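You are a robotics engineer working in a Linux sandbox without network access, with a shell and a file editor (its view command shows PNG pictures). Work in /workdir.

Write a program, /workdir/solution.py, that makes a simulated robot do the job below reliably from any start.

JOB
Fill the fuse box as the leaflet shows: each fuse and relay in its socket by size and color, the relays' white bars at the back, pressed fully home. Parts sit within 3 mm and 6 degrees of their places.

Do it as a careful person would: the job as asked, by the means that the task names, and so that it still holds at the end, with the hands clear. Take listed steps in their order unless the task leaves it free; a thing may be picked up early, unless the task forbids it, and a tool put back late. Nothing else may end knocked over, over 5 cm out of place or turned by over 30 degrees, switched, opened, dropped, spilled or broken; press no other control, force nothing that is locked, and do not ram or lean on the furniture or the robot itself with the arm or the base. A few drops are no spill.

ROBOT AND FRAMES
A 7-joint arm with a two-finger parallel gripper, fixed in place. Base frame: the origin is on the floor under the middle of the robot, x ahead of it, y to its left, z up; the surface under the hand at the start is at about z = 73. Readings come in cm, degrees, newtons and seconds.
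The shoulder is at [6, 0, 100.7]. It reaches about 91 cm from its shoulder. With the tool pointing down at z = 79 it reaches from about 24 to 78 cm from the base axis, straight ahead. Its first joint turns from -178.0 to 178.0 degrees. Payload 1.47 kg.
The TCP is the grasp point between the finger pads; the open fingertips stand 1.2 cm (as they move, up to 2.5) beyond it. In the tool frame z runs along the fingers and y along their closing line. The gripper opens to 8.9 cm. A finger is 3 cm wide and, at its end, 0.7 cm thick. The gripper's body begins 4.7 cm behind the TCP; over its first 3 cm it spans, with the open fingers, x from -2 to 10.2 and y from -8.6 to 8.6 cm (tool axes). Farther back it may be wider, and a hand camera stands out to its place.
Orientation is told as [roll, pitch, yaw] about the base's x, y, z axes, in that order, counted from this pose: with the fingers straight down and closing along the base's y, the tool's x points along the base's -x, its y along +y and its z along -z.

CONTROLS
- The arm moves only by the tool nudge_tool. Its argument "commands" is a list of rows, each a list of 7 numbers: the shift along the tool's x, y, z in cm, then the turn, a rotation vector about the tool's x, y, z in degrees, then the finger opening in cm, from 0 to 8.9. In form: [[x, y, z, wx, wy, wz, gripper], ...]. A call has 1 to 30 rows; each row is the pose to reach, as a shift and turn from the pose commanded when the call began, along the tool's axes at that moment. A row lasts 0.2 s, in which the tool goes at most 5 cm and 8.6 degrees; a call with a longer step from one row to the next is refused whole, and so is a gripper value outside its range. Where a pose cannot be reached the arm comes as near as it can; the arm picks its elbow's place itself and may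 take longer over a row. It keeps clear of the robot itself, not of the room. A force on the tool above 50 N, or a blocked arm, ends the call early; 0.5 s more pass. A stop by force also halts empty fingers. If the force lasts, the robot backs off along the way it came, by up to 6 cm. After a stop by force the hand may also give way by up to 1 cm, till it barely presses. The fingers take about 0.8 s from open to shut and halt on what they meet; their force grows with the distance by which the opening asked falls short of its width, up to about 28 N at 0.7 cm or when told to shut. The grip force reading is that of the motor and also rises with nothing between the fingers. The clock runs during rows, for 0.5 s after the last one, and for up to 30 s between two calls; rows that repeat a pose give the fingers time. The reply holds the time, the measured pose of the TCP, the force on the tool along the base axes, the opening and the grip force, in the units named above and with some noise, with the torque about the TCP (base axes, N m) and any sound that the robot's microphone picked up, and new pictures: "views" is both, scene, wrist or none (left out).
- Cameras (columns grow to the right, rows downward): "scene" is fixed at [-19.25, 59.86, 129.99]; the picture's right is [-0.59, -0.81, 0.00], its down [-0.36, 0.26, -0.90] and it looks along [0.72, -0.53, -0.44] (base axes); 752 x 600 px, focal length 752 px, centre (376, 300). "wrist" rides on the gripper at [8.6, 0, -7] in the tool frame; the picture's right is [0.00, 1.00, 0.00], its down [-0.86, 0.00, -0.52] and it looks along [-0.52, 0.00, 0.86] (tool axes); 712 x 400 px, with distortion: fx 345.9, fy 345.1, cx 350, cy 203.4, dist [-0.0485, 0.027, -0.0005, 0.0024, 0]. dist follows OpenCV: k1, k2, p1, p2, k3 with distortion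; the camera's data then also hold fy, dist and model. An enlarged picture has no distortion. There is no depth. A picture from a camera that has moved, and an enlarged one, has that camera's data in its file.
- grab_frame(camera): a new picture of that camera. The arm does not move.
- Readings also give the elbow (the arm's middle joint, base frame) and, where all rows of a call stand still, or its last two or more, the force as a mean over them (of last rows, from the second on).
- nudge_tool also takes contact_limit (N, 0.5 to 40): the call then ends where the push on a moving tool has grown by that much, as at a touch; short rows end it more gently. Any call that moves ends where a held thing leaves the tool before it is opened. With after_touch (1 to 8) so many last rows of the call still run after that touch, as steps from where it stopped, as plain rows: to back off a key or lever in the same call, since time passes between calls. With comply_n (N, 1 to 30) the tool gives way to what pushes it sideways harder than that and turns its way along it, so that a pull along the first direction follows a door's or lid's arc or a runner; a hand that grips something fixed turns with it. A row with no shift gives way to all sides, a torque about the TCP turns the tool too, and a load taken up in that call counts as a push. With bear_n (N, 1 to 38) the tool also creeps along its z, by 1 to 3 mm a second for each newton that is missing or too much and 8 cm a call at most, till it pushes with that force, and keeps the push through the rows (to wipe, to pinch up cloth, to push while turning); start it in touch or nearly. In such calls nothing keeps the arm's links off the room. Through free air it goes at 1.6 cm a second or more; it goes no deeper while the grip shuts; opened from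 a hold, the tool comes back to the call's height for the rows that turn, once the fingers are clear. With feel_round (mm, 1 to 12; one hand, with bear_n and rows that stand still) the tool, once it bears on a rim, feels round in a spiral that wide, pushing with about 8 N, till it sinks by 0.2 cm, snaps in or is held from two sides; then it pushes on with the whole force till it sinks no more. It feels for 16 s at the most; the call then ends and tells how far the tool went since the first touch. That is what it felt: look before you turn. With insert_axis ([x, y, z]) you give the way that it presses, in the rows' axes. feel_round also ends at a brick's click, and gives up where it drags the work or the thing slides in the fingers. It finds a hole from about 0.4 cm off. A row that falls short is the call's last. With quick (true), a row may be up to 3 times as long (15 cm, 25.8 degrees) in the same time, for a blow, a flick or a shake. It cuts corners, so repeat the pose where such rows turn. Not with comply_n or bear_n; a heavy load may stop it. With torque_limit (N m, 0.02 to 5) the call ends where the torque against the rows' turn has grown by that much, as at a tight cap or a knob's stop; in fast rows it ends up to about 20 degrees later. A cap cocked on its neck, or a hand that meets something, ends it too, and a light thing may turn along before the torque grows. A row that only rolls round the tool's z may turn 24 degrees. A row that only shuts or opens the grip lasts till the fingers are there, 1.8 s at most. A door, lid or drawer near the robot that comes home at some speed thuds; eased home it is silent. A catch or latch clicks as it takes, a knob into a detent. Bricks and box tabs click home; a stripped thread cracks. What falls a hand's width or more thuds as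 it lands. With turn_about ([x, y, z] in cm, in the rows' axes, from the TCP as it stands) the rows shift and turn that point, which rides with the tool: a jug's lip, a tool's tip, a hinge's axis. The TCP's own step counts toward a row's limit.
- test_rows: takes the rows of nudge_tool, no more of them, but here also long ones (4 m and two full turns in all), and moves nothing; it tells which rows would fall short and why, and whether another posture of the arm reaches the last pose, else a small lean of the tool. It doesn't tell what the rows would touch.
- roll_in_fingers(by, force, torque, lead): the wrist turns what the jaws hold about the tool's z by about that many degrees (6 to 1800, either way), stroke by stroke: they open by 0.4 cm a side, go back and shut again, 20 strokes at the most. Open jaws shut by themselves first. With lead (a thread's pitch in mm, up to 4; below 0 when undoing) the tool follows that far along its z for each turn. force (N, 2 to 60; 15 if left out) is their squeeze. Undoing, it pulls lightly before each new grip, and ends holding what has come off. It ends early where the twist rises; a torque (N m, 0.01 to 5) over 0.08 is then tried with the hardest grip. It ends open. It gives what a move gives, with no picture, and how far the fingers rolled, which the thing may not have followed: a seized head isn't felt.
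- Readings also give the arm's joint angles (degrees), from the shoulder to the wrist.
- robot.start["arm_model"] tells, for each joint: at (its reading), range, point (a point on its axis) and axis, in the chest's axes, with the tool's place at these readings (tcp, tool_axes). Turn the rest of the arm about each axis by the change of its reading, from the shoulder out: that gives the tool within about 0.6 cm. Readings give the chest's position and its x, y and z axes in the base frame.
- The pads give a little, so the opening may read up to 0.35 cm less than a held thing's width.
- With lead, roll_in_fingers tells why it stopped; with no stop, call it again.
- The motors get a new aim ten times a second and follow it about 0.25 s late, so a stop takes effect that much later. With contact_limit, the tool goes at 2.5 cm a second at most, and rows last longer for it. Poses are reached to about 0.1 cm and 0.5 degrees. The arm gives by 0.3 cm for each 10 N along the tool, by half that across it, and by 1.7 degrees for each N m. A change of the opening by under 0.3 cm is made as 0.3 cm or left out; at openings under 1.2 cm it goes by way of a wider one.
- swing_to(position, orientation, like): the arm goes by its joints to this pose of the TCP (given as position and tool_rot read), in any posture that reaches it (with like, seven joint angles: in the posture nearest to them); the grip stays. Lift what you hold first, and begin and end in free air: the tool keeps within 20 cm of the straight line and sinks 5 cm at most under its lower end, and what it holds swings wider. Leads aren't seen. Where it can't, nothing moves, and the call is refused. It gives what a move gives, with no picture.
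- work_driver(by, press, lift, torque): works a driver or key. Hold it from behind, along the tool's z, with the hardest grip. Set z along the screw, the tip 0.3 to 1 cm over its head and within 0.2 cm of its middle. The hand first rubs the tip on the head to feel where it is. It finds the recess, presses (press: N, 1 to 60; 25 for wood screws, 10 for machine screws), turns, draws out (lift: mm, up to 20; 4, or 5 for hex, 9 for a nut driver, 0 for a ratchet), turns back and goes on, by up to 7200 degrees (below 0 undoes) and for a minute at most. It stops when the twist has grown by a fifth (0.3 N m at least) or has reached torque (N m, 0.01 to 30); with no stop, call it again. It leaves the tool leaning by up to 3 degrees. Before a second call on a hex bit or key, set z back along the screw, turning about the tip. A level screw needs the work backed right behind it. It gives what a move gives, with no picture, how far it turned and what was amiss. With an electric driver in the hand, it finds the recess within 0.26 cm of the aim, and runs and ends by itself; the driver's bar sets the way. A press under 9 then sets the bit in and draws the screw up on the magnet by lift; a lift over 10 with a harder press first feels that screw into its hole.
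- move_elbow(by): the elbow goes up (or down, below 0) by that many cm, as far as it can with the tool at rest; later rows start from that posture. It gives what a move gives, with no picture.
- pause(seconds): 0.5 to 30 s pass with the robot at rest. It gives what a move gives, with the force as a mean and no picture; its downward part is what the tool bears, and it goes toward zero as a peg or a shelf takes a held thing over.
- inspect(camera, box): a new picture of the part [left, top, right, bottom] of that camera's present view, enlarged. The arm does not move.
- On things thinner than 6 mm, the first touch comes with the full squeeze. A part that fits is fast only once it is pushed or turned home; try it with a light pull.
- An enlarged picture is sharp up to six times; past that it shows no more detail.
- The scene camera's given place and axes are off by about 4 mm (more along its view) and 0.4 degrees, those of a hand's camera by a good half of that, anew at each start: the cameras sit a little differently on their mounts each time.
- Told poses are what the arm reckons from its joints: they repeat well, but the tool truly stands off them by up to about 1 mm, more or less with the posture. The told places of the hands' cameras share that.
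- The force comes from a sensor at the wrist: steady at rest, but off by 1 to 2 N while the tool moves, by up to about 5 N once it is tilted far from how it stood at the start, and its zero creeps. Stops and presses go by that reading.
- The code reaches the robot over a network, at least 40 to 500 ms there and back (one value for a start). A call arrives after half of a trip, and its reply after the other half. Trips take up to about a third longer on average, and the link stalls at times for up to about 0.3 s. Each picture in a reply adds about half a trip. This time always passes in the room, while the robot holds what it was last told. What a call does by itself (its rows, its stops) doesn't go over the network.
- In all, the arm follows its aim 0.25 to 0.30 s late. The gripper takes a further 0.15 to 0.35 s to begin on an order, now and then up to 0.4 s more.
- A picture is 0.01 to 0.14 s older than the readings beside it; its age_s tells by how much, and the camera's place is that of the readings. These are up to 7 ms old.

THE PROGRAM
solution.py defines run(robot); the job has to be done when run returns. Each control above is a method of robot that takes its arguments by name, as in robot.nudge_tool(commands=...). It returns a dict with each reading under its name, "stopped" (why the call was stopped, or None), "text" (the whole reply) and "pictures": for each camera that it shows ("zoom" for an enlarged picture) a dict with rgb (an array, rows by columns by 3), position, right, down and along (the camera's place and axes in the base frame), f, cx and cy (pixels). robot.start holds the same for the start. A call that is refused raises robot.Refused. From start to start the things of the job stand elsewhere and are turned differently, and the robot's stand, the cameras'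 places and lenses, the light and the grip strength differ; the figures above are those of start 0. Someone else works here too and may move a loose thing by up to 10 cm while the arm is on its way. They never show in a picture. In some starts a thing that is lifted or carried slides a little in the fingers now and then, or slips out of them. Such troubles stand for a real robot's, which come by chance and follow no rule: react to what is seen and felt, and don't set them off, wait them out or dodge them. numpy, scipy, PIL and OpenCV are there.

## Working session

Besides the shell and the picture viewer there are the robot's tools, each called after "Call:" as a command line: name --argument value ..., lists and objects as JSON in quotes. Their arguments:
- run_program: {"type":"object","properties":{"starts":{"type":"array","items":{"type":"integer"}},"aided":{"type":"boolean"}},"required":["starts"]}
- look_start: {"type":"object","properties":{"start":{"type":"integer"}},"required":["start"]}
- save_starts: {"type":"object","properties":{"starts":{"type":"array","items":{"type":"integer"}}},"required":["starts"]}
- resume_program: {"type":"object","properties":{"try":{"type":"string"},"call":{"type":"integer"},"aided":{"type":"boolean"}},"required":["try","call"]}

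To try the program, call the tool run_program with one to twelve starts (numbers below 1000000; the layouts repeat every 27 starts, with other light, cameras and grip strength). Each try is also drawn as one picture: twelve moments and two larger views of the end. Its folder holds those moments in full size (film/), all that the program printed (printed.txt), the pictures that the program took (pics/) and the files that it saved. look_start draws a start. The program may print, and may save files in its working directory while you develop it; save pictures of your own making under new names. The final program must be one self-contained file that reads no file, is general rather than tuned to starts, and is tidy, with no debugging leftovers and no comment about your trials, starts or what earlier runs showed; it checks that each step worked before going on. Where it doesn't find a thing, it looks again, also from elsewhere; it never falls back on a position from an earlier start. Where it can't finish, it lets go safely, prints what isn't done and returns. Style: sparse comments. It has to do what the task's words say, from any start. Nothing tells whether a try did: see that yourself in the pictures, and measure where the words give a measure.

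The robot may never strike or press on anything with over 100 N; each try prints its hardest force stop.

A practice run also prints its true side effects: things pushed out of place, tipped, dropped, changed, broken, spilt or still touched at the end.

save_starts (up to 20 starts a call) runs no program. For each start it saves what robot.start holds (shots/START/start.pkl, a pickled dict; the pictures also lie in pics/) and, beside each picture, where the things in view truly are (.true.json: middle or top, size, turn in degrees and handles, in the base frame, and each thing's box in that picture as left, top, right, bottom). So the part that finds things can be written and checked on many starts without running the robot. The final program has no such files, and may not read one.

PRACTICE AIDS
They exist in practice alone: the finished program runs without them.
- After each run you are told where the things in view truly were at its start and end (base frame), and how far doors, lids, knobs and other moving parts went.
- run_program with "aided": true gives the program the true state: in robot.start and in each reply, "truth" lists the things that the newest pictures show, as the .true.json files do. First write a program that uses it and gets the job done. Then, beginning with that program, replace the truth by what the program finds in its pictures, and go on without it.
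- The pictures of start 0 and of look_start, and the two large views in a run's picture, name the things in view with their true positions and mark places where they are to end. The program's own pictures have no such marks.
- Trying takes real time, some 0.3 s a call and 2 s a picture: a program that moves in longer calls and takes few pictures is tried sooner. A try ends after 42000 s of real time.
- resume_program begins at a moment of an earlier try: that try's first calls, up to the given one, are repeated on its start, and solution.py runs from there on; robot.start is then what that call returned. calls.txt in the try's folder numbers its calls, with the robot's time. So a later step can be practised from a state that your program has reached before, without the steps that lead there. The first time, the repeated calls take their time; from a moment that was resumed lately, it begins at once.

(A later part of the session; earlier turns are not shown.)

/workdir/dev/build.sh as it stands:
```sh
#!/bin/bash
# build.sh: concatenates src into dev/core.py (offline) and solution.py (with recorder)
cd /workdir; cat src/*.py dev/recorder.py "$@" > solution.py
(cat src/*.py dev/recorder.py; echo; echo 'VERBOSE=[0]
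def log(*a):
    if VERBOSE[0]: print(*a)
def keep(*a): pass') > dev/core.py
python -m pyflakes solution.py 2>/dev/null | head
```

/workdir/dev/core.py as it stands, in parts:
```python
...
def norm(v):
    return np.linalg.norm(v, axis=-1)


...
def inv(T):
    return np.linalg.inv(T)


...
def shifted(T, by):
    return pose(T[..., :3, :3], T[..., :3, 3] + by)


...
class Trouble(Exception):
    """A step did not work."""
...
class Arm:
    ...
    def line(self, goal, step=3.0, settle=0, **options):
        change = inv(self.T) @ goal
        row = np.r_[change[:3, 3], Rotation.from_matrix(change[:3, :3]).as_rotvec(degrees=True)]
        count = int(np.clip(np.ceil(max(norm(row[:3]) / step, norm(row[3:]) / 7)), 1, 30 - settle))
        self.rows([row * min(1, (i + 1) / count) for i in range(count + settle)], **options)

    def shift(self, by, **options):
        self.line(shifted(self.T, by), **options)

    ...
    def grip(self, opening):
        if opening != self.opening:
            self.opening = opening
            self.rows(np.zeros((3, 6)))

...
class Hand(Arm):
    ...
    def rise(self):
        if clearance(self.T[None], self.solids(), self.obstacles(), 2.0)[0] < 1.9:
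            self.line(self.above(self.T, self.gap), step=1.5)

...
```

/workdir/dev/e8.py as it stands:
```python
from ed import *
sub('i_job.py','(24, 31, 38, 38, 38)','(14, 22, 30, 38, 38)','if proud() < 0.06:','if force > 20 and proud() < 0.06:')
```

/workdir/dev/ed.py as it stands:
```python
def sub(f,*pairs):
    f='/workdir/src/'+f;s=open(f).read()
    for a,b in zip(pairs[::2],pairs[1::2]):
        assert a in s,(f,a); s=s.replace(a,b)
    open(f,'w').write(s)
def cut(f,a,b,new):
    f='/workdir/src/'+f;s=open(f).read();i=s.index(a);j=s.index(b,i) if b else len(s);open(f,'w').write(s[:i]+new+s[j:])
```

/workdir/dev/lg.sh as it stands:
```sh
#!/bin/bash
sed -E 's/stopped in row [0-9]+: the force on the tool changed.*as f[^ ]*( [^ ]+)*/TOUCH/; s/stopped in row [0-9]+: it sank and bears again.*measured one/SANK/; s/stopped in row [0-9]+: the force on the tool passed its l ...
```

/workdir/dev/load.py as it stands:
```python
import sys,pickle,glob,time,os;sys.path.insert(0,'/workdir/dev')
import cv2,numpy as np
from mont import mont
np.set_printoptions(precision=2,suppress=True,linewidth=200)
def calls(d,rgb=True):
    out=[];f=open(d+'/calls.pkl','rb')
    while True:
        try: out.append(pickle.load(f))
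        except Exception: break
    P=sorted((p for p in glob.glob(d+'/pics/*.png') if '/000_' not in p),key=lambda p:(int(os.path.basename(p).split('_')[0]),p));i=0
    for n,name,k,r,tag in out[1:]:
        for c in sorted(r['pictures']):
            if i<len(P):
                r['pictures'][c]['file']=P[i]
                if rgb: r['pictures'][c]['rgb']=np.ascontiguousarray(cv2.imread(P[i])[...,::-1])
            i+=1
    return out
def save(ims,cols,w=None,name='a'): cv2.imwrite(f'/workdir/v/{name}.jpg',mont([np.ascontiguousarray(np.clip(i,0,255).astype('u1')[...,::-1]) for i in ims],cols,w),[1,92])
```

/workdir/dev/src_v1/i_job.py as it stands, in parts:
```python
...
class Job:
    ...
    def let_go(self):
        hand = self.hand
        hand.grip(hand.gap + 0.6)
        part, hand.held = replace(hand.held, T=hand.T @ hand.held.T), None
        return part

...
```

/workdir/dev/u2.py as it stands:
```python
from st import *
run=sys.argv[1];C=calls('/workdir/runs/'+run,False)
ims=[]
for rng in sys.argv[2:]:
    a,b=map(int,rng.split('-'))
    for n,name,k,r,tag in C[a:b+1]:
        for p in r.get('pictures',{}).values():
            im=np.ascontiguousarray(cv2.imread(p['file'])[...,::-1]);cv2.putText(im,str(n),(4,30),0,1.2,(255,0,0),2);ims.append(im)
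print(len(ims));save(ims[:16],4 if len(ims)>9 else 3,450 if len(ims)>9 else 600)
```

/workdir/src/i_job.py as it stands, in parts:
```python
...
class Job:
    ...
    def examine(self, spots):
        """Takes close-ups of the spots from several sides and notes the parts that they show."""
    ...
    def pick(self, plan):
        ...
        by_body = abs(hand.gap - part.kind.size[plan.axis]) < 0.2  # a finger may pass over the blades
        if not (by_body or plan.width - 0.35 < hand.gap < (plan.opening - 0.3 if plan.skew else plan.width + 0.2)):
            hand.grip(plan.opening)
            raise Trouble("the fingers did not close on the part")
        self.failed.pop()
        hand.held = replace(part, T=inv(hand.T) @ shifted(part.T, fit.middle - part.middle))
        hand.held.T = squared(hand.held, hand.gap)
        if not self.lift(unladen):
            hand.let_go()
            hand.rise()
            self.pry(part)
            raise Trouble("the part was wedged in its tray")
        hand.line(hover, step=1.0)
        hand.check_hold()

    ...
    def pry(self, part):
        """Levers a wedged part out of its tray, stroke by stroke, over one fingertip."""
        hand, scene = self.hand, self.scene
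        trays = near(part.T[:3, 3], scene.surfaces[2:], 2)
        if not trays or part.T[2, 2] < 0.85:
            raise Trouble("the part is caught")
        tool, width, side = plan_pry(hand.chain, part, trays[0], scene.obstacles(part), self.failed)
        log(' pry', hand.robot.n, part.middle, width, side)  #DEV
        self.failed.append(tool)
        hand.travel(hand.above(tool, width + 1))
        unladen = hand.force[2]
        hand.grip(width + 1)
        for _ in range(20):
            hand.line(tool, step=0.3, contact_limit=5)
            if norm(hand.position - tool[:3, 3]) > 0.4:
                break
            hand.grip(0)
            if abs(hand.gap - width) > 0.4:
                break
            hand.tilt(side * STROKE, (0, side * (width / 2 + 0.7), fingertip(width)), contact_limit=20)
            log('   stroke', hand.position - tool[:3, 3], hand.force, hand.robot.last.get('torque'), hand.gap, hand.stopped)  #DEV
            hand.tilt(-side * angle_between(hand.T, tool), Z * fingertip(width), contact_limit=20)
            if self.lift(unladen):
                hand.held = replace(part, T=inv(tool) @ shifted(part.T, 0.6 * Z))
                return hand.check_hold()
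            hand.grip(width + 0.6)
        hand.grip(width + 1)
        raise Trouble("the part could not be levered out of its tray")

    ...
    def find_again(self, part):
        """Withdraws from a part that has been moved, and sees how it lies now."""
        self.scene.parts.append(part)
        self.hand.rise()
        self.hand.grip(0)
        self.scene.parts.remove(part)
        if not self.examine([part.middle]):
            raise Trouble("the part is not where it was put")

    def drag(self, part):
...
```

Call:
resume_program --try "031_start180" --call 649 --aided true

```text
start 180: the program ran to its end; ended at 1798 s after 424 calls; force stops 2, the hardest at 50 N; side effects: none; picture: runs/032_start180/film.png
truly, at the start (base frame, cm): black large relay middle [62.1, -42.0, 75.5], turned -179.0 degrees; grey large relay middle [67.7, -39.0, 75.5], turned 91.0 degrees; grey large relay middle [68.5, 28.5, 75.5], turned 180.0 degrees; black large relay middle [90.0, 17.7, 74.4], turned -95.0 degrees; blue small relay middle [76.4, -17.7, 73.8], turned 42.0 degrees; black small relay middle [60.5, 28.2, 75.6], turned 0.0 degrees; blue small relay middle [82.3, -31.3, 73.8], turned 157.0 degrees; black small relay middle [83.0, 30.7, 73.8], turned -111.0 degrees; pink cartridge fuse middle [84.6, -17.0, 73.6], turned -48.0 degrees; green cartridge fuse middle [80.6, 36.5, 73.6], turned 111.0 degrees; red cartridge fuse middle [49.0, 25.1, 73.6], turned 111.0 degrees; pink cartridge fuse middle [65.6, 47.1, 73.6], turned 79.0 degrees; yellow cartridge fuse middle [56.6, 14.2, 73.6], turned 132.0 degrees; green cartridge fuse middle [68.5, 22.7, 75.3], turned -90.0 degrees; orange maxi fuse middle [62.1, -36.2, 75.3],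 turned -89.0 degrees; yellow maxi fuse middle [66.6, -20.3, 73.4], turned -179.0 degrees
truly, at the end (base frame, cm): black large relay middle [75.7, 7.8, 78.0], turned 180.0 degrees; grey large relay middle [75.7, -2.6, 78.0], turned 180.0 degrees; grey large relay middle [75.7, 2.5, 78.0], turned 180.0 degrees; black large relay middle [75.7, -7.8, 78.0], turned -180.0 degrees; blue small relay middle [76.4, -17.7, 73.8], turned 42.0 degrees; black small relay middle [54.8, 24.0, 76.1], turned -3.0 degrees; blue small relay middle [71.5, 7.8, 78.0], turned -180.0 degrees; black small relay middle [83.0, 30.7, 73.8], turned -111.0 degrees; pink cartridge fuse middle [84.6, -17.0, 73.6], turned -48.0 degrees; green cartridge fuse middle [80.6, 36.5, 73.6], turned 111.0 degrees; red cartridge fuse middle [49.0, 25.1, 73.6], turned 111.0 degrees; pink cartridge fuse middle [65.6, 47.1, 73.6], turned 79.0 degrees; yellow cartridge fuse middle [53.0, 14.2, 73.6], turned 164.0 degrees; green cartridge fuse middle [64.0, 28.7, 75.6], turned 121.0 degrees; orange maxi fuse middle [62.1, -36.2, 75.3], turned -89.0 degrees; yellow maxi fuse middle [66.6, -20.3, 73.4], turned -179.0 degrees
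small relay 2 (black): the part could not be levered out of its tray
small relay 2 (black): the part could not be levered out of its tray
small relay 2 (black): the part could not be levered out of its tray
small relay 2 (black): the part could not be levered out of its tray
Not done: small relay 2 (black), small relay 3 (blue), small relay 4 (black), cartridge fuse 1 (pink), cartridge fuse 2 (green), cartridge fuse 3 (red), cartridge fuse 4 (pink), cartridge fuse 5 (yellow), cartridge fuse 6 (green), maxi fuse 1 (orange), maxi fuse 2 (yellow), maxi fuse 3 (blue), maxi fuse 4 (green), maxi fuse 5 (orange), maxi fuse 6 (yellow)
```

```bash
cd /workdir; dev/lg.sh 032_start180 130 | grep -v -e settle -e ^leaflet -e "load [345]" | cut -c1-120 | head -100; echo; dev/lg.sh 025_start45 130 | grep -A16 " pry" | head -30
```

```text
SOCKET small relay 2 (black) call 1 time (775, 1, 115)
 pick 1 black small relay [58.32 21.66 77.03] cost 2.7 width 2.3 open 3.5 skew 0 lean 12 -> 0
 hover [-0.05 -0.03 -0.01] 0.5 0.95 11.5
 gap 2.28 [ 0.4 -0.1 0.5]
 pry 11 [58.32 21.66 77.03] 2.3 -1
TROUBLE 15 the part could not be levered out of its tray 
 survey 70 13 12 17 [array([ 67.54, -33.11]), array([65.71, 23.82])]
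 seen [58. 21.82 73.8 ] 3 black small relay [57.86 22.12 76.92] [ 0.01 -0.23 0.97] 0.93 32
 seen [66.26 28.57 75.6 ] 3 green cartridge fuse [66.49 28.8 75.74] [-0.04 1. -0.03] 0.94 33
 seen [82.76 30.81 73.8 ] 3 black small relay [82.5 30.95 73.77] [-0. -1. 0.] 0.92 46
SOCKET small relay 2 (black) call 96 time (917, 36, 206)
 pick 96 black small relay [57.86 22.12 76.92] cost 3.5 width 2.3 open 3.5 skew 0 lean 23 -> 10
 hover [-0.01 -0.03 -0.03] 0.1 0.96 10.8
 gap 2.28 [-0.5 -1.4 1.1]
 pry 107 [57.86 22.12 76.92] 2.3 -1
TROUBLE 112 the part could not be levered out of its tray 
 survey 163 13 12 20 [array([ 67.61, -32.92]), array([64.35, 24.29])]
 seen [56.25 22.58 73.8 ] 3 black small relay [56.27 23.13 76.92] [ 0. -0.21 0.98] 0.92 31
 seen [55. 14.33 73.8 ] 3 yellow cartridge fuse [55.14 14.7 73.67] [ 0.01 1. -0.01] 0.86 33
 seen [83.26 30.56 73.8 ] 3 black small relay [82.5 30.94 73.77] [ 0. -1. 0.] 0.92 46
SOCKET small relay 2 (black) call 188 time (1051, 67, 210)
 pick 188 black small relay [56.27 23.13 76.92] cost 3.0 width 2.3 open 3.5 skew 0 lean 7 -> 5
 hover [ 0. 0.02 -0.01] 0.4 0.98 10.4
 gap 2.28 [-0.6 -0.1 1.4]
 pry 200 [56.27 23.13 76.92] 1.55 -1
TROUBLE 204 the part could not be levered out of its tray 
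 survey 260 13 12 18 [array([ 67.63, -32.99]), array([64.53, 24.14])]
 seen [57. 22.82 75.6 ] 2 black small relay [56.45 23.11 76.97] [ 0.01 -0.21 0.98] 0.95 23
 seen [65.51 29.07 75.6 ] 3 green cartridge fuse [65.56 29.1 75.73] [ 0.04 -1. -0.03] 0.94 33
 seen [83.76 30.31 73.8 ] 3 black small relay [82.5 30.97 73.78] [ 0.01 -1. 0. ] 0.94 45
SOCKET small relay 2 (black) call 284 time (1178, 98, 211)
 pick 284 black small relay [56.45 23.11 76.97] cost 3.5 width 2.3 open 3.5 skew 0 lean 22 -> 10
 hover [ 0. -0.01 -0.05] 0.3 0.96 10.8
 gap 2.28 [-1. -0.5 1. ]
 pry 295 [56.45 23.11 76.97] 2.3 -1
TROUBLE 300 the part could not be levered out of its tray 
 survey 353 13 10 16 [array([ 67.61, -33. ]), array([62.85, 24.3 ])]
 seen [54.25 24.08 73.8 ] 3 black small relay [54.82 23.91 76.69] [ 0. -0.22 0.98] 0.93 32
 seen [53. 14.33 73.8 ] 3 yellow cartridge fuse [53.18 14.72 73.65] [0.01 1. 0. ] 0.92 32
 seen [66.76 31.07 75.6 ] 3 blue maxi fuse [66.62 31.35 75.35] [ 0.02 1. -0.02] 0.94 47
 seen [83.26 30.56 73.8 ] 3 black small relay [82.5 30.94 73.77] [ 0. -1. 0.] 0.93 46
 seen [90. 8.56 73.8 ] 3 grey large relay [93.81 6.73 75.69] [ 0.98 0.14 -0.14] 0.85 18 0.55 0.82 0.41
 seen [64.26 28.82 75.6 ] 3 green cartridge fuse [64.4 29.02 75.6 ] [-0.02 1. -0.01] 0.95 34

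 pry 475 [60.54 28.2 76.19] 2.3 -1
 stroke [1.39 0.22 1.03] [-2.2 0.8 6.8] [-0.22, -1.23, 0.01] 2.76 None
 load 4.0
 stroke [1.32 0.1 0.73] [-0.3 0.2 6.1] [-0.01, -1.23, -0.02] 2.85 None
 load 4.1
 stroke [1.2 0.19 0.95] [-5.2 -0.5 8. ] [-0.17, -1.28, 0.01] 2.79 None
 load 4.0
 stroke [1.08 0.34 1.04] [-6.5 -0.5 9.2] [-0.17, -1.39, -0.11] 2.76 None
 load 4.5
 stroke [1.23 0.2 1.05] [-4.8 -1.2 8.6] [-0.22, -1.34, -0.01] 2.67 None
 load 4.8
 stroke [1.27 0.31 0.83] [0.1 1.8 4.4] [-0.12, -1.06, -0.03] 2.76 None
 load 3.7
 stroke [1.34 0.15 0.77] [2.2 1.2 2.6] [0.0, -0.85, -0.03] 2.76 None
 load 4.3
 stroke [1.09 0.13 0.74] [-1.6 1. 3.9] [-0.18, -0.87, -0.19] 2.31 None
 load 0.0
```

```bash
cd /workdir/dev; cat > cl.py <<'E'
from st import *
C=calls('/workdir/runs/'+sys.argv[1],False)
for rng in sys.argv[2:]:
  a,b=map(int,rng.split('-'))
  for n,name,k,r,tag in C[a:b+1]:
    print(n,name,np.round(k['commands'][-1],1) if 'commands' in k else '',r.get('position'),r.get('tool_rot'),r.get('wrist_force'),r.get('finger_gap'),r.get('heard') or '',(r.get('stopped') or '')[:20])
E
python cl.py 032_start180 4-16 108-112 201-204 296-300; python u2.py 032_start180 70-80
```

```text
4 nudge_tool [0.  0.  0.  0.  0.  0.  3.5] [58.43, 21.11, 83.33] [0.0, 12.3, -81.6] [0.3, -0.2, 0.5] 3.48  
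5 inspect  None None None None  
6 nudge_tool [-0.8 -0.1  3.4  0.1  0.1  0.1  3.5] [58.32, 21.05, 79.95] [0.0, 12.4, -81.6] [-0.3, -0.1, 0.3] 3.48  
7 nudge_tool [0. 0. 0. 0. 0. 0. 0.] [58.31, 21.04, 79.88] [0.0, 12.4, -81.6] [0.4, -0.1, 0.5] 2.28  
8 nudge_tool [ 0.3 -0.  -1.6  0.   0.   0.   0. ] [58.32, 21.06, 81.5] [-0.4, 12.3, -81.7] [0.1, -0.1, -3.9] 2.28  
9 pause  [58.32, 21.07, 81.51] [-0.4, 12.3, -81.7] [0.0, -0.1, -3.8] 2.28  
10 nudge_tool [-0.4 -0.   1.6 -0.4  0.1 -0.1  0. ] [58.33, 20.99, 79.93] [0.2, 12.7, -81.7] [0.1, -0.1, -2.4] 2.28  
11 nudge_tool [0.  0.  0.  0.  0.  0.  2.8] [58.34, 21.01, 79.9] [0.2, 12.5, -81.7] [-0.3, -0.1, 0.4] 2.81  
12 swing_to  [58.37, 21.63, 80.88] [0.2, 0.0, 98.5] [-0.3, 0.2, 1.0] 2.81  
13 pause  [58.36, 21.64, 80.88] [0.2, 0.0, 98.5] [-0.1, 0.2, 0.9] 2.81  
14 nudge_tool [0.  0.  0.  0.  0.  0.  3.3] [58.36, 21.65, 80.88] [0.2, 0.0, 98.5] [-0.2, 0.2, 0.9] 3.28  
15 nudge_tool [-0.   0.   3.5  0.2 -0.   0.2  3.3] [58.35, 21.72, 77.92] [-0.2, 0.1, 98.0] [-0.3, -0.2, 2.4] 3.28  stopped in row 12: t
16 nudge_tool [ 0.  -0.  -3.5 -0.  -0.  -0.   3.3] [58.29, 21.6, 81.39] [-0.2, 0.0, 97.9] [-0.3, 0.1, 0.6] 3.28  
108 swing_to  [57.39, 22.12, 80.13] [-11.8, -2.0, -173.0] [0.0, -0.2, 0.9] 2.81  
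109 swing_to  [57.92, 22.09, 80.84] [0.0, 0.1, 96.5] [-0.2, -0.2, 1.3] 2.81  
110 pause  [57.91, 22.08, 80.84] [0.0, 0.1, 96.6] [-0.3, 0.0, 1.4] 2.81  
111 nudge_tool [0.  0.  0.  0.  0.  0.  3.3] [57.91, 22.08, 80.83] [0.0, 0.1, 96.6] [-0.2, -0.1, 1.3] 3.28  
112 nudge_tool [-0.1  0.   3.5 -0.  -0.1  0.1  3.3] [57.95, 22.11, 80.8] [0.0, 0.1, 96.6] [-0.2, -0.1, 1.7] 3.28  stopped in row 3: th
201 swing_to  [56.26, 23.11, 80.79] [0.0, 0.0, -178.2] [-0.5, 0.2, 1.5] 2.81  
202 pause  [56.31, 23.08, 80.85] [0.0, 0.0, -178.4] [-0.4, 0.2, 1.5] 2.81  
203 nudge_tool [0.  0.  0.  0.  0.  0.  2.6] [56.31, 23.08, 80.85] [0.0, 0.0, -178.4] [-0.3, -0.1, 1.4] 2.48  
204 nudge_tool [-0.  -0.1  3.5 -0.  -0.  -0.   2.6] [56.25, 23.16, 77.94] [0.1, 0.0, -178.4] [-0.6, 0.1, 2.4] 2.48  stopped in row 12: t
296 swing_to  [55.99, 23.42, 80.11] [-12.0, -2.1, -177.2] [-1.0, -0.4, 0.8] 2.81  
297 swing_to  [56.43, 23.17, 80.83] [0.2, -0.1, 92.0] [-0.4, -0.2, 1.4] 2.81  
298 pause  [56.45, 23.16, 80.82] [0.2, -0.1, 92.0] [-0.6, 0.1, 1.4] 2.81  
299 nudge_tool [0.  0.  0.  0.  0.  0.  3.3] [56.45, 23.16, 80.82] [0.2, -0.1, 92.0] [-0.6, 0.0, 1.4] 3.28  
300 nudge_tool [ 0.1 -0.   3.5  0.2  0.1  0.1  3.3] [56.52, 23.15, 80.57] [0.2, -0.1, 92.0] [-0.7, -0.4, 2.4] 3.32  stopped in row 3: th
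5
```

View /workdir/v/a.jpg

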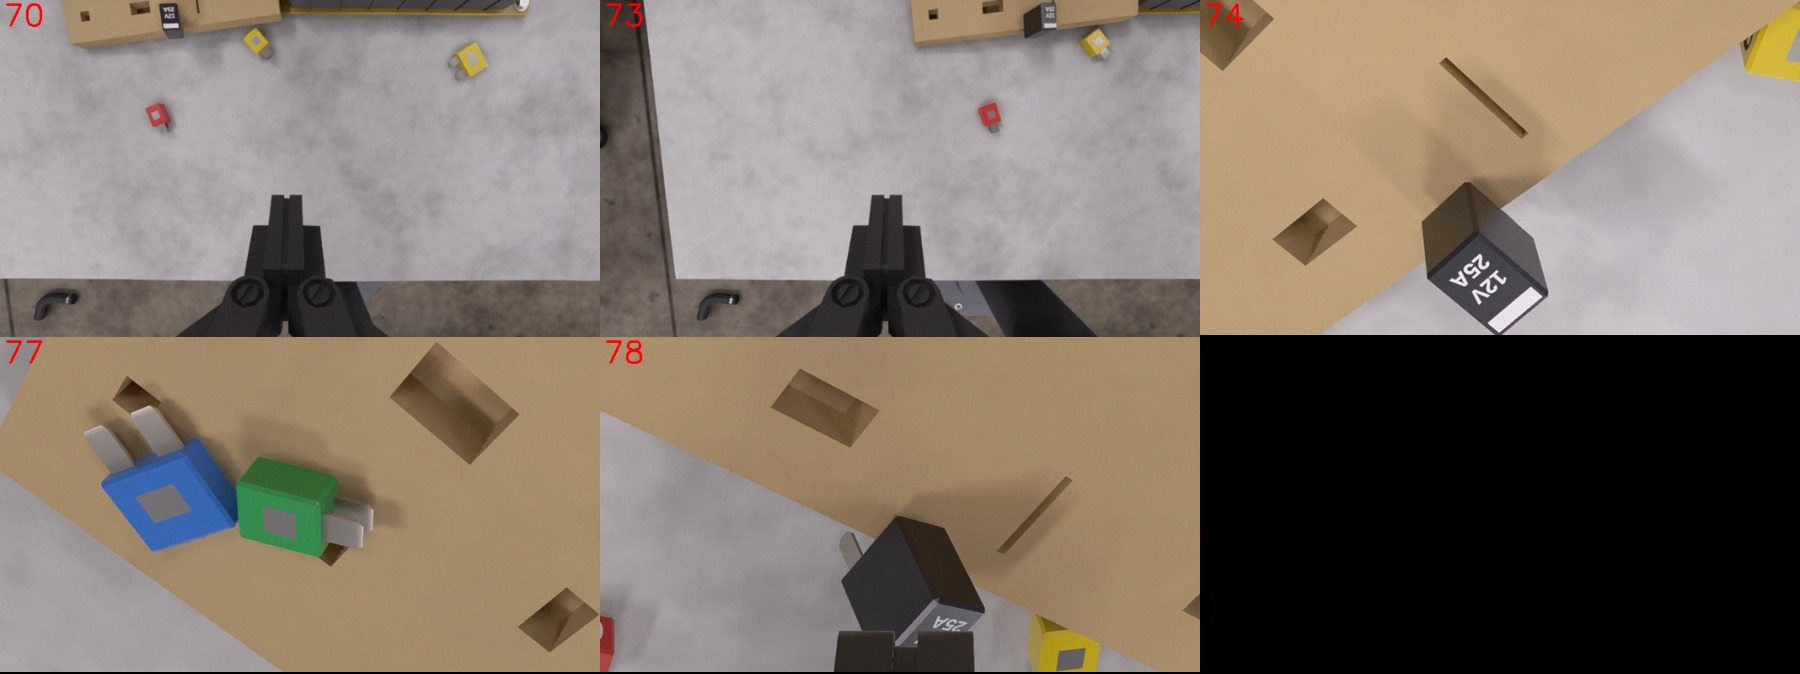

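```bash
cd /workdir/dev; grep -h "END leaflet" ../runs/031_*/log.txt | sed 's/array//g; s/  */ /g'; python - <<'E'
from ed import *
sub('i_job.py','''            hand.let_go()
            hand.rise()
            self.pry(part)
''','''            self.pry(self.find_again(hand.let_go()))
''','''        hand.grip(width + 1)
        for _ in range(20):
            hand.line(tool, step=0.3, contact_limit=5)
            if norm(hand.position - tool[:3, 3]) > 0.4:
                break
''','''        hand.grip(width + 1)
        scene.parts.remove(part)
        for _ in range(20):
            hand.line(tool, step=0.3, contact_limit=5)
            grasp = hand.T
            if norm(hand.position - tool[:3, 3]) > 1.1:
                break
''','T=inv(tool) @ shifted(part.T, 0.6 * Z))','T=inv(grasp) @ shifted(part.T, 0.6 * Z))',
'''        hand.grip(width + 1)
        raise Trouble("the part could not be levered''','''        hand.grip(width + 1)
        hand.shift(5 * Z)
        raise Trouble("the part could not be levered''',
'''        if not self.examine([part.middle]):
            raise Trouble("the part is not where it was put")
''','''        found = self.examine([part.middle])
        if not found:
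            raise Trouble("the part is not where it was put")
        return found[0]
''')
E
./build.sh dev/res.py
```

```text
END leaflet [81.22 -9.04] 5.9 first [81.37 -9.24] 5.7 trays [([ 63.39, -28.39]), ([63.37, 28.58])] first [([ 63.39, -28.4 ]), ([63.37, 28.59])]
END leaflet [76.29 9.45] -16.2 first [76.46 9.5 ] -16.5 trays [([ 58.4 , -23.45]), ([58.3 , 33.55])] first [([ 58.39, -23.45]), ([58.29, 33.55])]
END leaflet [77.3 -5.53] 8.5 first [76.6 -5.3] 8.7 trays [([58.47, 28.54]), ([ 58.4 , -28.24])] first [([58.58, 28.54]), ([ 58.39, -28.22])]
END leaflet [85. 9.92] 5.8 first [84.88 10.13] 4.4 trays [([ 63.98, -28.49]), ([55.81, 29.25])] first [([ 63.43, -28.52]), ([55.83, 29.22])]
END leaflet [89.94 -9.64] 13.6 first [89.48 -9.38] 12.9 trays [([68.44, 18.46]), ([ 68.35, -38.52])] first [([68.37, 18.48]), ([ 68.39, -38.52])]
END leaflet [89.55 -9.4 ] -3.5 first [89.98 -9.43] -4.6 trays [([ 67.64, -32.92]), ([66.18, 24.3 ])] first [([68.66, 28.57]), ([ 67.61, -32.99])]
END leaflet [85.61 9.21] -14.4 first [85.39 9.29] -13.9 trays [([ 59.74, -27.36]), ([60.32, 32.07])] first [([60.37, 32.03]), ([ 59.87, -27.41])]
END leaflet [81.16 0.07] -2.4 first [81.22 0.1 ] -2.6 trays [([63.41, 28.45]), ([ 58.34, -27.34])] first [([ 58.13, -27.73]), ([63.42, 28.47])]
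```

Call:
resume_program --try "031_start180" --call 649 --aided true

```text
start 180: the program ran to its end; ended at 1516 s after 227 calls; force stops 0; side effects: none; picture: runs/033_start180/film.png
truly, at the start (base frame, cm): black large relay middle [62.1, -42.0, 75.5], turned -179.0 degrees; grey large relay middle [67.7, -39.0, 75.5], turned 91.0 degrees; grey large relay middle [68.5, 28.5, 75.5], turned 180.0 degrees; black large relay middle [90.0, 17.7, 74.4], turned -95.0 degrees; blue small relay middle [76.4, -17.7, 73.8], turned 42.0 degrees; black small relay middle [60.5, 28.2, 75.6], turned 0.0 degrees; blue small relay middle [82.3, -31.3, 73.8], turned 157.0 degrees; black small relay middle [83.0, 30.7, 73.8], turned -111.0 degrees; pink cartridge fuse middle [84.6, -17.0, 73.6], turned -48.0 degrees; green cartridge fuse middle [80.6, 36.5, 73.6], turned 111.0 degrees; red cartridge fuse middle [49.0, 25.1, 73.6], turned 111.0 degrees; pink cartridge fuse middle [65.6, 47.1, 73.6], turned 79.0 degrees; yellow cartridge fuse middle [56.6, 14.2, 73.6], turned 132.0 degrees; green cartridge fuse middle [68.5, 22.7, 75.3], turned -90.0 degrees; orange maxi fuse middle [62.1, -36.2, 75.3], turned -89.0 degrees; yellow maxi fuse middle [66.6, -20.3, 73.4], turned -179.0 degrees
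truly, at the end (base frame, cm): black large relay middle [75.7, 7.8, 78.0], turned 180.0 degrees; grey large relay middle [75.7, -2.6, 78.0], turned 180.0 degrees; grey large relay middle [75.7, 2.5, 78.0], turned 180.0 degrees; black large relay middle [75.7, -7.8, 78.0], turned -180.0 degrees; blue small relay middle [76.4, -17.7, 73.8], turned 42.0 degrees; black small relay middle [71.5, 2.6, 78.0], turned 180.0 degrees; blue small relay middle [71.5, 7.8, 78.0], turned -180.0 degrees; black small relay middle [83.0, 30.7, 73.8], turned -111.0 degrees; pink cartridge fuse middle [84.6, -17.0, 73.6], turned -48.0 degrees; green cartridge fuse middle [80.6, 36.5, 73.6], turned 111.0 degrees; red cartridge fuse middle [49.0, 25.1, 73.6], turned 111.0 degrees; pink cartridge fuse middle [65.6, 47.1, 73.6], turned 79.0 degrees; yellow cartridge fuse middle [56.6, 14.2, 73.6], turned 132.0 degrees; green cartridge fuse middle [69.8, 29.9, 75.7], turned 142.0 degrees; orange maxi fuse middle [62.1, -36.2, 75.3], turned -89.0 degrees; yellow maxi fuse middle [66.6, -20.3, 73.4], turned -179.0 degrees
small relay 2 (black): the part was wedged in its tray
Not done: small relay 3 (blue), small relay 4 (black), cartridge fuse 1 (pink), cartridge fuse 2 (green), cartridge fuse 3 (red), cartridge fuse 4 (pink), cartridge fuse 5 (yellow), cartridge fuse 6 (green), maxi fuse 1 (orange), maxi fuse 2 (yellow), maxi fuse 3 (blue), maxi fuse 4 (green), maxi fuse 5 (orange), maxi fuse 6 (yellow)
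```

```bash
cd /workdir; dev/build.sh; cp -r src dev/src_v5
```

```text
(no output)
```

Call:
run_program --starts '[170,207,213,200,195,203,209,194]' --aided true

```text
start 170: the program ran to its end; ended at 4413 s after 2284 calls; force stops 2, the hardest at 57 N; side effects: none; picture: runs/034_start170/film.png
truly, at the start (base frame, cm): black large relay middle [47.9, -43.8, 74.4], turned 6.0 degrees; grey large relay middle [62.2, -43.6, 74.4], turned -60.0 degrees; grey large relay middle [58.5, 28.5, 75.5], turned 180.0 degrees; black large relay middle [75.6, 22.2, 74.4], turned -29.0 degrees; blue small relay middle [64.1, -22.7, 75.5], turned 180.0 degrees; black small relay middle [40.4, 25.8, 73.8], turned 122.0 degrees; blue small relay middle [64.1, -34.3, 75.5], turned -90.0 degrees; black small relay middle [69.8, 28.1, 73.8], turned -10.0 degrees; pink cartridge fuse middle [77.4, -30.2, 73.6], turned 113.0 degrees; green cartridge fuse middle [64.1, 34.3, 75.3], turned 90.0 degrees; red cartridge fuse middle [42.5, 34.5, 73.6], turned 7.0 degrees; pink cartridge fuse middle [58.5, 34.3, 75.3], turned 90.0 degrees; yellow cartridge fuse middle [39.2, 5.4, 73.6], turned -146.0 degrees; green cartridge fuse middle [62.2, 15.7, 73.6], turned 17.0 degrees; orange maxi fuse middle [35.4, -24.5, 73.4], turned 42.0 degrees; yellow maxi fuse middle [58.5, -22.7, 75.3], turned -90.0 degrees
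truly, at the end (base frame, cm): black large relay middle [65.7, -7.8, 78.0], turned 180.0 degrees; grey large relay middle [65.7, -2.6, 78.0], turned -180.0 degrees; grey large relay middle [65.7, 2.6, 78.0], turned 180.0 degrees; black large relay middle [65.7, 7.8, 78.0], turned 180.0 degrees; blue small relay middle [61.5, -2.6, 78.0], turned 180.0 degrees; black small relay middle [61.5, -7.8, 78.0], turned 180.0 degrees; blue small relay middle [61.5, 7.8, 78.0], turned 180.0 degrees; black small relay middle [61.5, 2.6, 78.0], turned 179.0 degrees; pink cartridge fuse middle [57.7, 8.5, 77.8], turned 0.0 degrees; green cartridge fuse middle [57.7, 5.1, 77.8], turned 179.0 degrees; red cartridge fuse middle [57.7, 1.7, 77.8], turned 179.0 degrees; pink cartridge fuse middle [57.7, -1.7, 77.8], turned -179.0 degrees; yellow cartridge fuse middle [57.7, -5.1, 77.8], turned 180.0 degrees; green cartridge fuse middle [57.7, -8.5, 77.8], turned 179.0 degrees; orange maxi fuse middle [53.5, -5.1, 77.7], turned 180.0 degrees; yellow maxi fuse middle [53.5, 5.1, 77.7], turned 180.0 degrees
cartridge fuse 3 (red): the part is no longer where it was
cartridge fuse 5 (yellow): the part is no longer where it was
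Every socket is filled.

start 207: the program ran to its end; ended at 3338 s after 1668 calls; force stops 2, the hardest at 50 N; side effects: none; picture: runs/034_start207/film.png
truly, at the start (base frame, cm): black large relay middle [62.1, -42.0, 75.5], turned -179.0 degrees; grey large relay middle [67.7, -39.0, 75.5], turned 91.0 degrees; grey large relay middle [68.5, 28.5, 75.5], turned 180.0 degrees; black large relay middle [90.0, 17.7, 74.4], turned -95.0 degrees; blue small relay middle [76.4, -17.7, 73.8], turned 42.0 degrees; black small relay middle [60.5, 28.2, 75.6], turned 0.0 degrees; blue small relay middle [82.3, -31.3, 73.8], turned 157.0 degrees; black small relay middle [83.0, 30.7, 73.8], turned -111.0 degrees; pink cartridge fuse middle [84.6, -17.0, 73.6], turned -48.0 degrees; green cartridge fuse middle [80.6, 36.5, 73.6], turned 111.0 degrees; red cartridge fuse middle [49.0, 25.1, 73.6], turned 111.0 degrees; pink cartridge fuse middle [65.6, 47.1, 73.6], turned 79.0 degrees; yellow cartridge fuse middle [56.6, 14.2, 73.6], turned 132.0 degrees; green cartridge fuse middle [68.5, 22.7, 75.3], turned -90.0 degrees; orange maxi fuse middle [62.1, -36.2, 75.3], turned -89.0 degrees; yellow maxi fuse middle [66.6, -20.3, 73.4], turned -179.0 degrees
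truly, at the end (base frame, cm): black large relay middle [75.7, 7.8, 78.0], turned -179.0 degrees; grey large relay middle [75.7, -2.6, 78.0], turned 180.0 degrees; grey large relay middle [75.7, 2.6, 78.0], turned -180.0 degrees; black large relay middle [75.7, -7.8, 78.0], turned -179.0 degrees; blue small relay middle [71.5, -2.6, 78.0], turned 180.0 degrees; black small relay middle [71.5, 2.6, 78.0], turned 180.0 degrees; blue small relay middle [71.5, 7.8, 78.0], turned 180.0 degrees; black small relay middle [71.5, -7.8, 78.0], turned 180.0 degrees; pink cartridge fuse middle [67.7, 8.5, 77.8], turned 0.0 degrees; green cartridge fuse middle [67.7, -8.5, 77.8], turned -180.0 degrees; red cartridge fuse middle [67.7, 1.7, 77.7], turned 180.0 degrees; pink cartridge fuse middle [67.7, -1.7, 77.8], turned 180.0 degrees; yellow cartridge fuse middle [67.7, -5.1, 77.8], turned -180.0 degrees; green cartridge fuse middle [67.7, 5.1, 77.8], turned 0.0 degrees; orange maxi fuse middle [63.5, -5.1, 77.7], turned 180.0 degrees; yellow maxi fuse middle [63.5, -8.5, 77.7], turned 180.0 degrees
small relay 2 (black): the part was wedged in its tray
cartridge fuse 3 (red): the fingers did not close on the part
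Every socket is filled.

start 213: the program ran to its end; ended at 2825 s after 1548 calls; force stops 4, the hardest at 54 N; side effects: none; picture: runs/034_start213/film.png
truly, at the start (base frame, cm): black large relay middle [45.7, -41.9, 74.4], turned -124.0 degrees; grey large relay middle [74.1, -47.1, 74.4], turned -92.0 degrees; grey large relay middle [63.5, 28.5, 75.5], turned 180.0 degrees; black large relay middle [78.7, 25.6, 74.4], turned -144.0 degrees; blue small relay middle [70.8, -20.2, 73.8], turned -110.0 degrees; black small relay middle [46.8, 20.9, 73.8], turned -166.0 degrees; blue small relay middle [74.8, -36.0, 73.8], turned 15.0 degrees; black small relay middle [77.0, 33.3, 73.8], turned 146.0 degrees; pink cartridge fuse middle [80.8, -29.0, 73.6], turned 76.0 degrees; green cartridge fuse middle [69.1, 34.3, 75.3], turned 90.0 degrees; red cartridge fuse middle [49.1, 37.7, 73.6], turned -167.0 degrees; pink cartridge fuse middle [63.5, 34.3, 75.3], turned 90.0 degrees; yellow cartridge fuse middle [57.9, 19.8, 75.3], turned -90.0 degrees; green cartridge fuse middle [65.5, 15.8, 73.6], turned -54.0 degrees; orange maxi fuse middle [50.6, -34.7, 75.4], turned 86.0 degrees; yellow maxi fuse middle [58.6, -21.9, 75.3], turned -94.0 degrees
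truly, at the end (base frame, cm): black large relay middle [70.7, 7.8, 78.0], turned 180.0 degrees; grey large relay middle [70.7, -2.6, 78.0], turned -180.0 degrees; grey large relay middle [70.7, 2.6, 78.0], turned 180.0 degrees; black large relay middle [70.7, -7.8, 78.0], turned -180.0 degrees; blue small relay middle [66.5, -2.6, 78.0], turned 180.0 degrees; black small relay middle [66.5, 2.6, 77.9], turned 180.0 degrees; blue small relay middle [66.5, 7.8, 78.0], turned 180.0 degrees; black small relay middle [66.5, -7.8, 78.0], turned 180.0 degrees; pink cartridge fuse middle [62.7, -1.7, 77.8], turned 180.0 degrees; green cartridge fuse middle [62.7, 5.1, 77.7], turned 180.0 degrees; red cartridge fuse middle [62.7, 1.7, 77.8], turned -180.0 degrees; pink cartridge fuse middle [62.7, 8.5, 77.8], turned -179.0 degrees; yellow cartridge fuse middle [62.7, -5.1, 77.8], turned 0.0 degrees; green cartridge fuse middle [62.7, -8.5, 77.8], turned 179.0 degrees; orange maxi fuse middle [58.5, -5.1, 77.7], turned 180.0 degrees; yellow maxi fuse middle [58.5, 5.1, 77.7], turned 180.0 degrees
maxi fuse 1 (orange): the part could not be levered out of its tray
Every socket is filled.

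start 200: the program ran to its end; ended at 3203 s after 1719 calls; force stops 1, the hardest at 50 N; side effects: none; picture: runs/034_start200/film.png
truly, at the start (base frame, cm): black large relay middle [43.4, -24.7, 74.4], turned 111.0 degrees; grey large relay middle [63.5, -34.3, 75.5], turned 90.0 degrees; grey large relay middle [55.9, 29.2, 75.5], turned -176.0 degrees; black large relay middle [68.6, 13.5, 74.9], turned 92.0 degrees; blue small relay middle [85.0, -18.7, 73.8], turned -80.0 degrees; black small relay middle [50.1, 31.7, 75.5], turned 94.0 degrees; blue small relay middle [85.3, -24.7, 73.8], turned -161.0 degrees; black small relay middle [72.1, 20.5, 73.8], turned -127.0 degrees; pink cartridge fuse middle [79.2, -21.7, 73.6], turned 177.0 degrees; green cartridge fuse middle [75.0, 31.9, 73.6], turned 137.0 degrees; red cartridge fuse middle [51.1, 41.0, 73.6], turned 77.0 degrees; pink cartridge fuse middle [55.4, 35.0, 75.3], turned 94.0 degrees; yellow cartridge fuse middle [61.6, 13.3, 74.1], turned -73.0 degrees; green cartridge fuse middle [56.3, 23.4, 75.3], turned -86.0 degrees; orange maxi fuse middle [57.9, -31.4, 75.3], turned -90.0 degrees; yellow maxi fuse middle [65.7, -15.1, 73.7], turned -72.0 degrees
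truly, at the end (base frame, cm): black large relay middle [70.7, 7.8, 78.0], turned -179.0 degrees; grey large relay middle [70.7, -2.6, 78.0], turned 180.0 degrees; grey large relay middle [70.7, 2.6, 78.0], turned -180.0 degrees; black large relay middle [70.7, -7.8, 78.0], turned 179.0 degrees; blue small relay middle [66.5, 7.8, 78.0], turned 180.0 degrees; black small relay middle [66.5, 2.6, 78.0], turned -180.0 degrees; blue small relay middle [66.5, -2.6, 78.0], turned 180.0 degrees; black small relay middle [66.5, -7.8, 78.0], turned 179.0 degrees; pink cartridge fuse middle [62.7, -1.7, 77.8], turned 180.0 degrees; green cartridge fuse middle [62.7, -8.5, 77.8], turned -180.0 degrees; red cartridge fuse middle [62.7, 1.7, 77.8], turned 180.0 degrees; pink cartridge fuse middle [62.7, 8.5, 77.8], turned -180.0 degrees; yellow cartridge fuse middle [62.7, -5.1, 77.8], turned -180.0 degrees; green cartridge fuse middle [62.7, 5.1, 77.8], turned 0.0 degrees; orange maxi fuse middle [58.5, 8.5, 77.7], turned 180.0 degrees; yellow maxi fuse middle [58.5, 5.1, 77.7], turned 180.0 degrees
large relay 1 (black): the part is no longer where it was
maxi fuse 4 (green): the part was wedged in its tray
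Every socket is filled.

start 195: the program ran to its end; ended at 2849 s after 1791 calls; force stops 2, the hardest at 50 N; side effects: none; picture: runs/034_start195/film.png
truly, at the start (base frame, cm): black large relay middle [44.9, -38.6, 74.4], turned 51.0 degrees; grey large relay middle [54.3, -39.2, 74.4], turned 171.0 degrees; grey large relay middle [58.5, 33.5, 75.5], turned -180.0 degrees; black large relay middle [64.1, 27.7, 75.5], turned -180.0 degrees; blue small relay middle [77.5, -19.3, 73.8], turned 126.0 degrees; black small relay middle [40.0, 20.7, 73.8], turned -66.0 degrees; blue small relay middle [72.5, -36.1, 73.8], turned -139.0 degrees; black small relay middle [64.1, 33.5, 75.5], turned 90.0 degrees; pink cartridge fuse middle [64.0, -29.5, 75.3], turned 4.0 degrees; green cartridge fuse middle [70.5, 43.9, 73.6], turned 146.0 degrees; red cartridge fuse middle [45.9, 36.0, 73.6], turned -50.0 degrees; pink cartridge fuse middle [58.5, 39.3, 75.3], turned 90.0 degrees; yellow cartridge fuse middle [55.4, 17.6, 74.1], turned -97.0 degrees; green cartridge fuse middle [58.7, 21.3, 73.6], turned -105.0 degrees; orange maxi fuse middle [44.6, -30.6, 73.4], turned -40.0 degrees; yellow maxi fuse middle [59.7, -10.8, 73.4], turned 73.0 degrees
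truly, at the end (base frame, cm): black large relay middle [65.7, -2.8, 78.0], turned 180.0 degrees; grey large relay middle [65.7, 2.4, 78.0], turned -180.0 degrees; grey large relay middle [65.7, 7.6, 78.0], turned -179.0 degrees; black large relay middle [65.7, 12.8, 78.0], turned -180.0 degrees; blue small relay middle [61.5, 12.8, 78.0], turned 180.0 degrees; black small relay middle [61.5, -2.8, 78.0], turned 180.0 degrees; blue small relay middle [61.5, 2.4, 78.0], turned -180.0 degrees; black small relay middle [61.5, 7.6, 78.0], turned 179.0 degrees; pink cartridge fuse middle [57.7, 13.5, 77.8], turned 0.0 degrees; green cartridge fuse middle [57.7, -3.5, 77.8], turned -180.0 degrees; red cartridge fuse middle [57.7, 6.7, 77.8], turned 180.0 degrees; pink cartridge fuse middle [57.7, 3.3, 77.8], turned 0.0 degrees; yellow cartridge fuse middle [57.7, -0.1, 77.7], turned -180.0 degrees; green cartridge fuse middle [57.7, 10.1, 77.8], turned 180.0 degrees; orange maxi fuse middle [53.5, 13.5, 77.7], turned -180.0 degrees; yellow maxi fuse middle [53.5, 10.1, 77.7], turned -180.0 degrees
small relay 4 (black): the part is no longer where it was
cartridge fuse 2 (green): the part slipped out of the fingers
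cartridge fuse 6 (green): the part slipped out of the fingers
maxi fuse 1 (orange): the part did not go home
Every socket is filled.

start 203: the program ran to its end; ended at 3090 s after 1575 calls; force stops 1, the hardest at 50 N; side effects: none; picture: runs/034_start203/film.png
truly, at the start (base frame, cm): black large relay middle [62.9, -47.2, 75.5], turned 180.0 degrees; grey large relay middle [68.5, -44.3, 75.5], turned 90.0 degrees; grey large relay middle [68.5, 18.5, 75.5], turned 180.0 degrees; black large relay middle [74.1, 12.7, 75.5], turned 180.0 degrees; blue small relay middle [80.0, -25.2, 73.8], turned 91.0 degrees; black small relay middle [51.6, 13.9, 73.8], turned -9.0 degrees; blue small relay middle [80.1, -41.5, 73.8], turned 132.0 degrees; black small relay middle [80.8, 21.0, 73.8], turned 5.0 degrees; pink cartridge fuse middle [74.1, -38.5, 75.3], turned 180.0 degrees; green cartridge fuse middle [80.3, 29.1, 73.6], turned -13.0 degrees; red cartridge fuse middle [58.9, 35.7, 73.6], turned 53.0 degrees; pink cartridge fuse middle [71.0, 32.9, 73.6], turned -145.0 degrees; yellow cartridge fuse middle [46.8, -2.1, 73.6], turned -17.0 degrees; green cartridge fuse middle [68.5, 12.7, 75.3], turned -90.0 degrees; orange maxi fuse middle [62.9, -41.4, 75.3], turned -90.0 degrees; yellow maxi fuse middle [65.5, -22.9, 73.9], turned 90.0 degrees
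truly, at the end (base frame, cm): black large relay middle [75.7, -17.8, 78.0], turned 180.0 degrees; grey large relay middle [75.7, -12.6, 78.0], turned 180.0 degrees; grey large relay middle [75.7, -7.4, 78.0], turned 180.0 degrees; black large relay middle [75.7, -2.2, 78.0], turned -180.0 degrees; blue small relay middle [71.5, -2.2, 78.0], turned 179.0 degrees; black small relay middle [71.5, -7.4, 78.0], turned -180.0 degrees; blue small relay middle [71.5, -12.6, 78.0], turned 179.0 degrees; black small relay middle [71.5, -17.8, 78.0], turned -180.0 degrees; pink cartridge fuse middle [67.7, -1.5, 77.7], turned 180.0 degrees; green cartridge fuse middle [67.7, -18.5, 77.7], turned 0.0 degrees; red cartridge fuse middle [67.7, -8.3, 77.8], turned 0.0 degrees; pink cartridge fuse middle [67.7, -11.7, 77.8], turned -179.0 degrees; yellow cartridge fuse middle [67.7, -15.1, 77.7], turned -179.0 degrees; green cartridge fuse middle [67.7, -4.9, 77.8], turned 0.0 degrees; orange maxi fuse middle [63.5, -1.5, 77.7], turned 0.0 degrees; yellow maxi fuse middle [63.5, -4.9, 77.7], turned 180.0 degrees
cartridge fuse 3 (red): the part slipped out of the fingers
cartridge fuse 6 (green): the part slipped out of the fingers
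maxi fuse 6 (yellow): the part slipped out of the fingers
Every socket is filled.

start 209: the program ran to its end; ended at 2532 s after 1429 calls; force stops 2, the hardest at 51 N; side effects: none; picture: runs/034_start209/film.png
truly, at the start (base frame, cm): black large relay middle [43.4, -15.1, 74.4], turned -39.0 degrees; grey large relay middle [58.5, -9.3, 75.5], turned 90.0 degrees; grey large relay middle [60.7, 57.4, 75.5], turned -167.0 degrees; black large relay middle [67.5, 53.0, 75.5], turned -167.0 degrees; blue small relay middle [67.6, 9.7, 73.8], turned 98.0 degrees; black small relay middle [31.7, 45.7, 73.8], turned -135.0 degrees; blue small relay middle [71.7, -6.1, 73.8], turned -68.0 degrees; black small relay middle [66.2, 58.6, 75.5], turned 103.0 degrees; pink cartridge fuse middle [72.0, 0.0, 73.6], turned 89.0 degrees; green cartridge fuse middle [65.0, 64.3, 75.3], turned 103.0 degrees; red cartridge fuse middle [47.2, 61.5, 73.6], turned -93.0 degrees; pink cartridge fuse middle [59.5, 63.1, 75.3], turned 103.0 degrees; yellow cartridge fuse middle [51.4, 40.2, 73.8], turned 97.0 degrees; green cartridge fuse middle [64.3, 41.2, 73.6], turned -27.0 degrees; orange maxi fuse middle [52.9, -6.4, 75.3], turned -90.0 degrees; yellow maxi fuse middle [59.2, 9.2, 73.4], turned -10.0 degrees
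truly, at the end (base frame, cm): black large relay middle [65.7, 17.2, 78.0], turned 180.0 degrees; grey large relay middle [65.7, 27.6, 78.0], turned 180.0 degrees; grey large relay middle [65.7, 22.4, 78.0], turned -180.0 degrees; black large relay middle [65.7, 32.8, 78.0], turned -179.0 degrees; blue small relay middle [61.5, 32.8, 78.0], turned 179.0 degrees; black small relay middle [61.5, 17.2, 78.0], turned 180.0 degrees; blue small relay middle [61.5, 22.4, 78.0], turned -180.0 degrees; black small relay middle [61.5, 27.6, 78.0], turned 180.0 degrees; pink cartridge fuse middle [57.7, 23.3, 77.8], turned 180.0 degrees; green cartridge fuse middle [57.7, 16.5, 77.8], turned 179.0 degrees; red cartridge fuse middle [57.7, 26.7, 77.8], turned 179.0 degrees; pink cartridge fuse middle [57.7, 33.5, 77.8], turned 180.0 degrees; yellow cartridge fuse middle [57.7, 19.9, 77.8], turned 1.0 degrees; green cartridge fuse middle [57.7, 30.1, 77.7], turned 180.0 degrees; orange maxi fuse middle [53.5, 33.5, 77.7], turned 180.0 degrees; yellow maxi fuse middle [53.5, 16.5, 77.7], turned 180.0 degrees
Every socket is filled.

start 194: the program ran to its end; ended at 2497 s after 1365 calls; force stops 4, the hardest at 52 N; side effects: none; picture: runs/034_start194/film.png
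truly, at the start (base frame, cm): black large relay middle [58.9, -49.2, 74.4], turned -134.0 degrees; grey large relay middle [63.5, -39.3, 75.5], turned 90.0 degrees; grey large relay middle [63.5, 23.5, 75.5], turned 180.0 degrees; black large relay middle [75.0, 17.9, 74.4], turned -87.0 degrees; blue small relay middle [73.5, -30.6, 73.8], turned 151.0 degrees; black small relay middle [57.9, 26.4, 75.5], turned 90.0 degrees; blue small relay middle [77.1, -37.3, 73.8], turned 151.0 degrees; black small relay middle [83.7, 18.0, 73.8], turned -86.0 degrees; pink cartridge fuse middle [69.1, -33.5, 75.3], turned 180.0 degrees; green cartridge fuse middle [83.7, 38.6, 73.6], turned -102.0 degrees; red cartridge fuse middle [44.3, 17.2, 73.6], turned 68.0 degrees; pink cartridge fuse middle [67.5, 42.9, 73.6], turned -33.0 degrees; yellow cartridge fuse middle [49.3, 7.7, 73.6], turned -123.0 degrees; green cartridge fuse middle [63.5, 17.7, 75.3], turned -90.0 degrees; orange maxi fuse middle [38.2, -27.3, 73.4], turned -63.0 degrees; yellow maxi fuse middle [59.9, -19.3, 73.8], turned -82.0 degrees
truly, at the end (base frame, cm): black large relay middle [70.7, 2.8, 78.0], turned 180.0 degrees; grey large relay middle [70.7, -7.6, 78.0], turned 180.0 degrees; grey large relay middle [70.7, -2.4, 78.0], turned 180.0 degrees; black large relay middle [70.7, -12.8, 78.0], turned 180.0 degrees; blue small relay middle [66.5, -7.6, 78.0], turned 180.0 degrees; black small relay middle [66.5, -2.4, 78.0], turned 179.0 degrees; blue small relay middle [66.5, 2.8, 78.0], turned -180.0 degrees; black small relay middle [66.5, -12.8, 78.0], turned 180.0 degrees; pink cartridge fuse middle [62.7, 3.5, 77.8], turned -180.0 degrees; green cartridge fuse middle [62.7, -13.5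, 77.8], turned -180.0 degrees; red cartridge fuse middle [62.7, -3.3, 77.8], turned 180.0 degrees; pink cartridge fuse middle [62.7, -6.7, 77.8], turned -180.0 degrees; yellow cartridge fuse middle [62.7, -10.1, 77.8], turned 180.0 degrees; green cartridge fuse middle [62.7, 0.1, 77.8], turned 0.0 degrees; orange maxi fuse middle [58.5, -10.1, 77.7], turned 180.0 degrees; yellow maxi fuse middle [58.5, -13.5, 77.7], turned 180.0 degrees
Every socket is filled.
```

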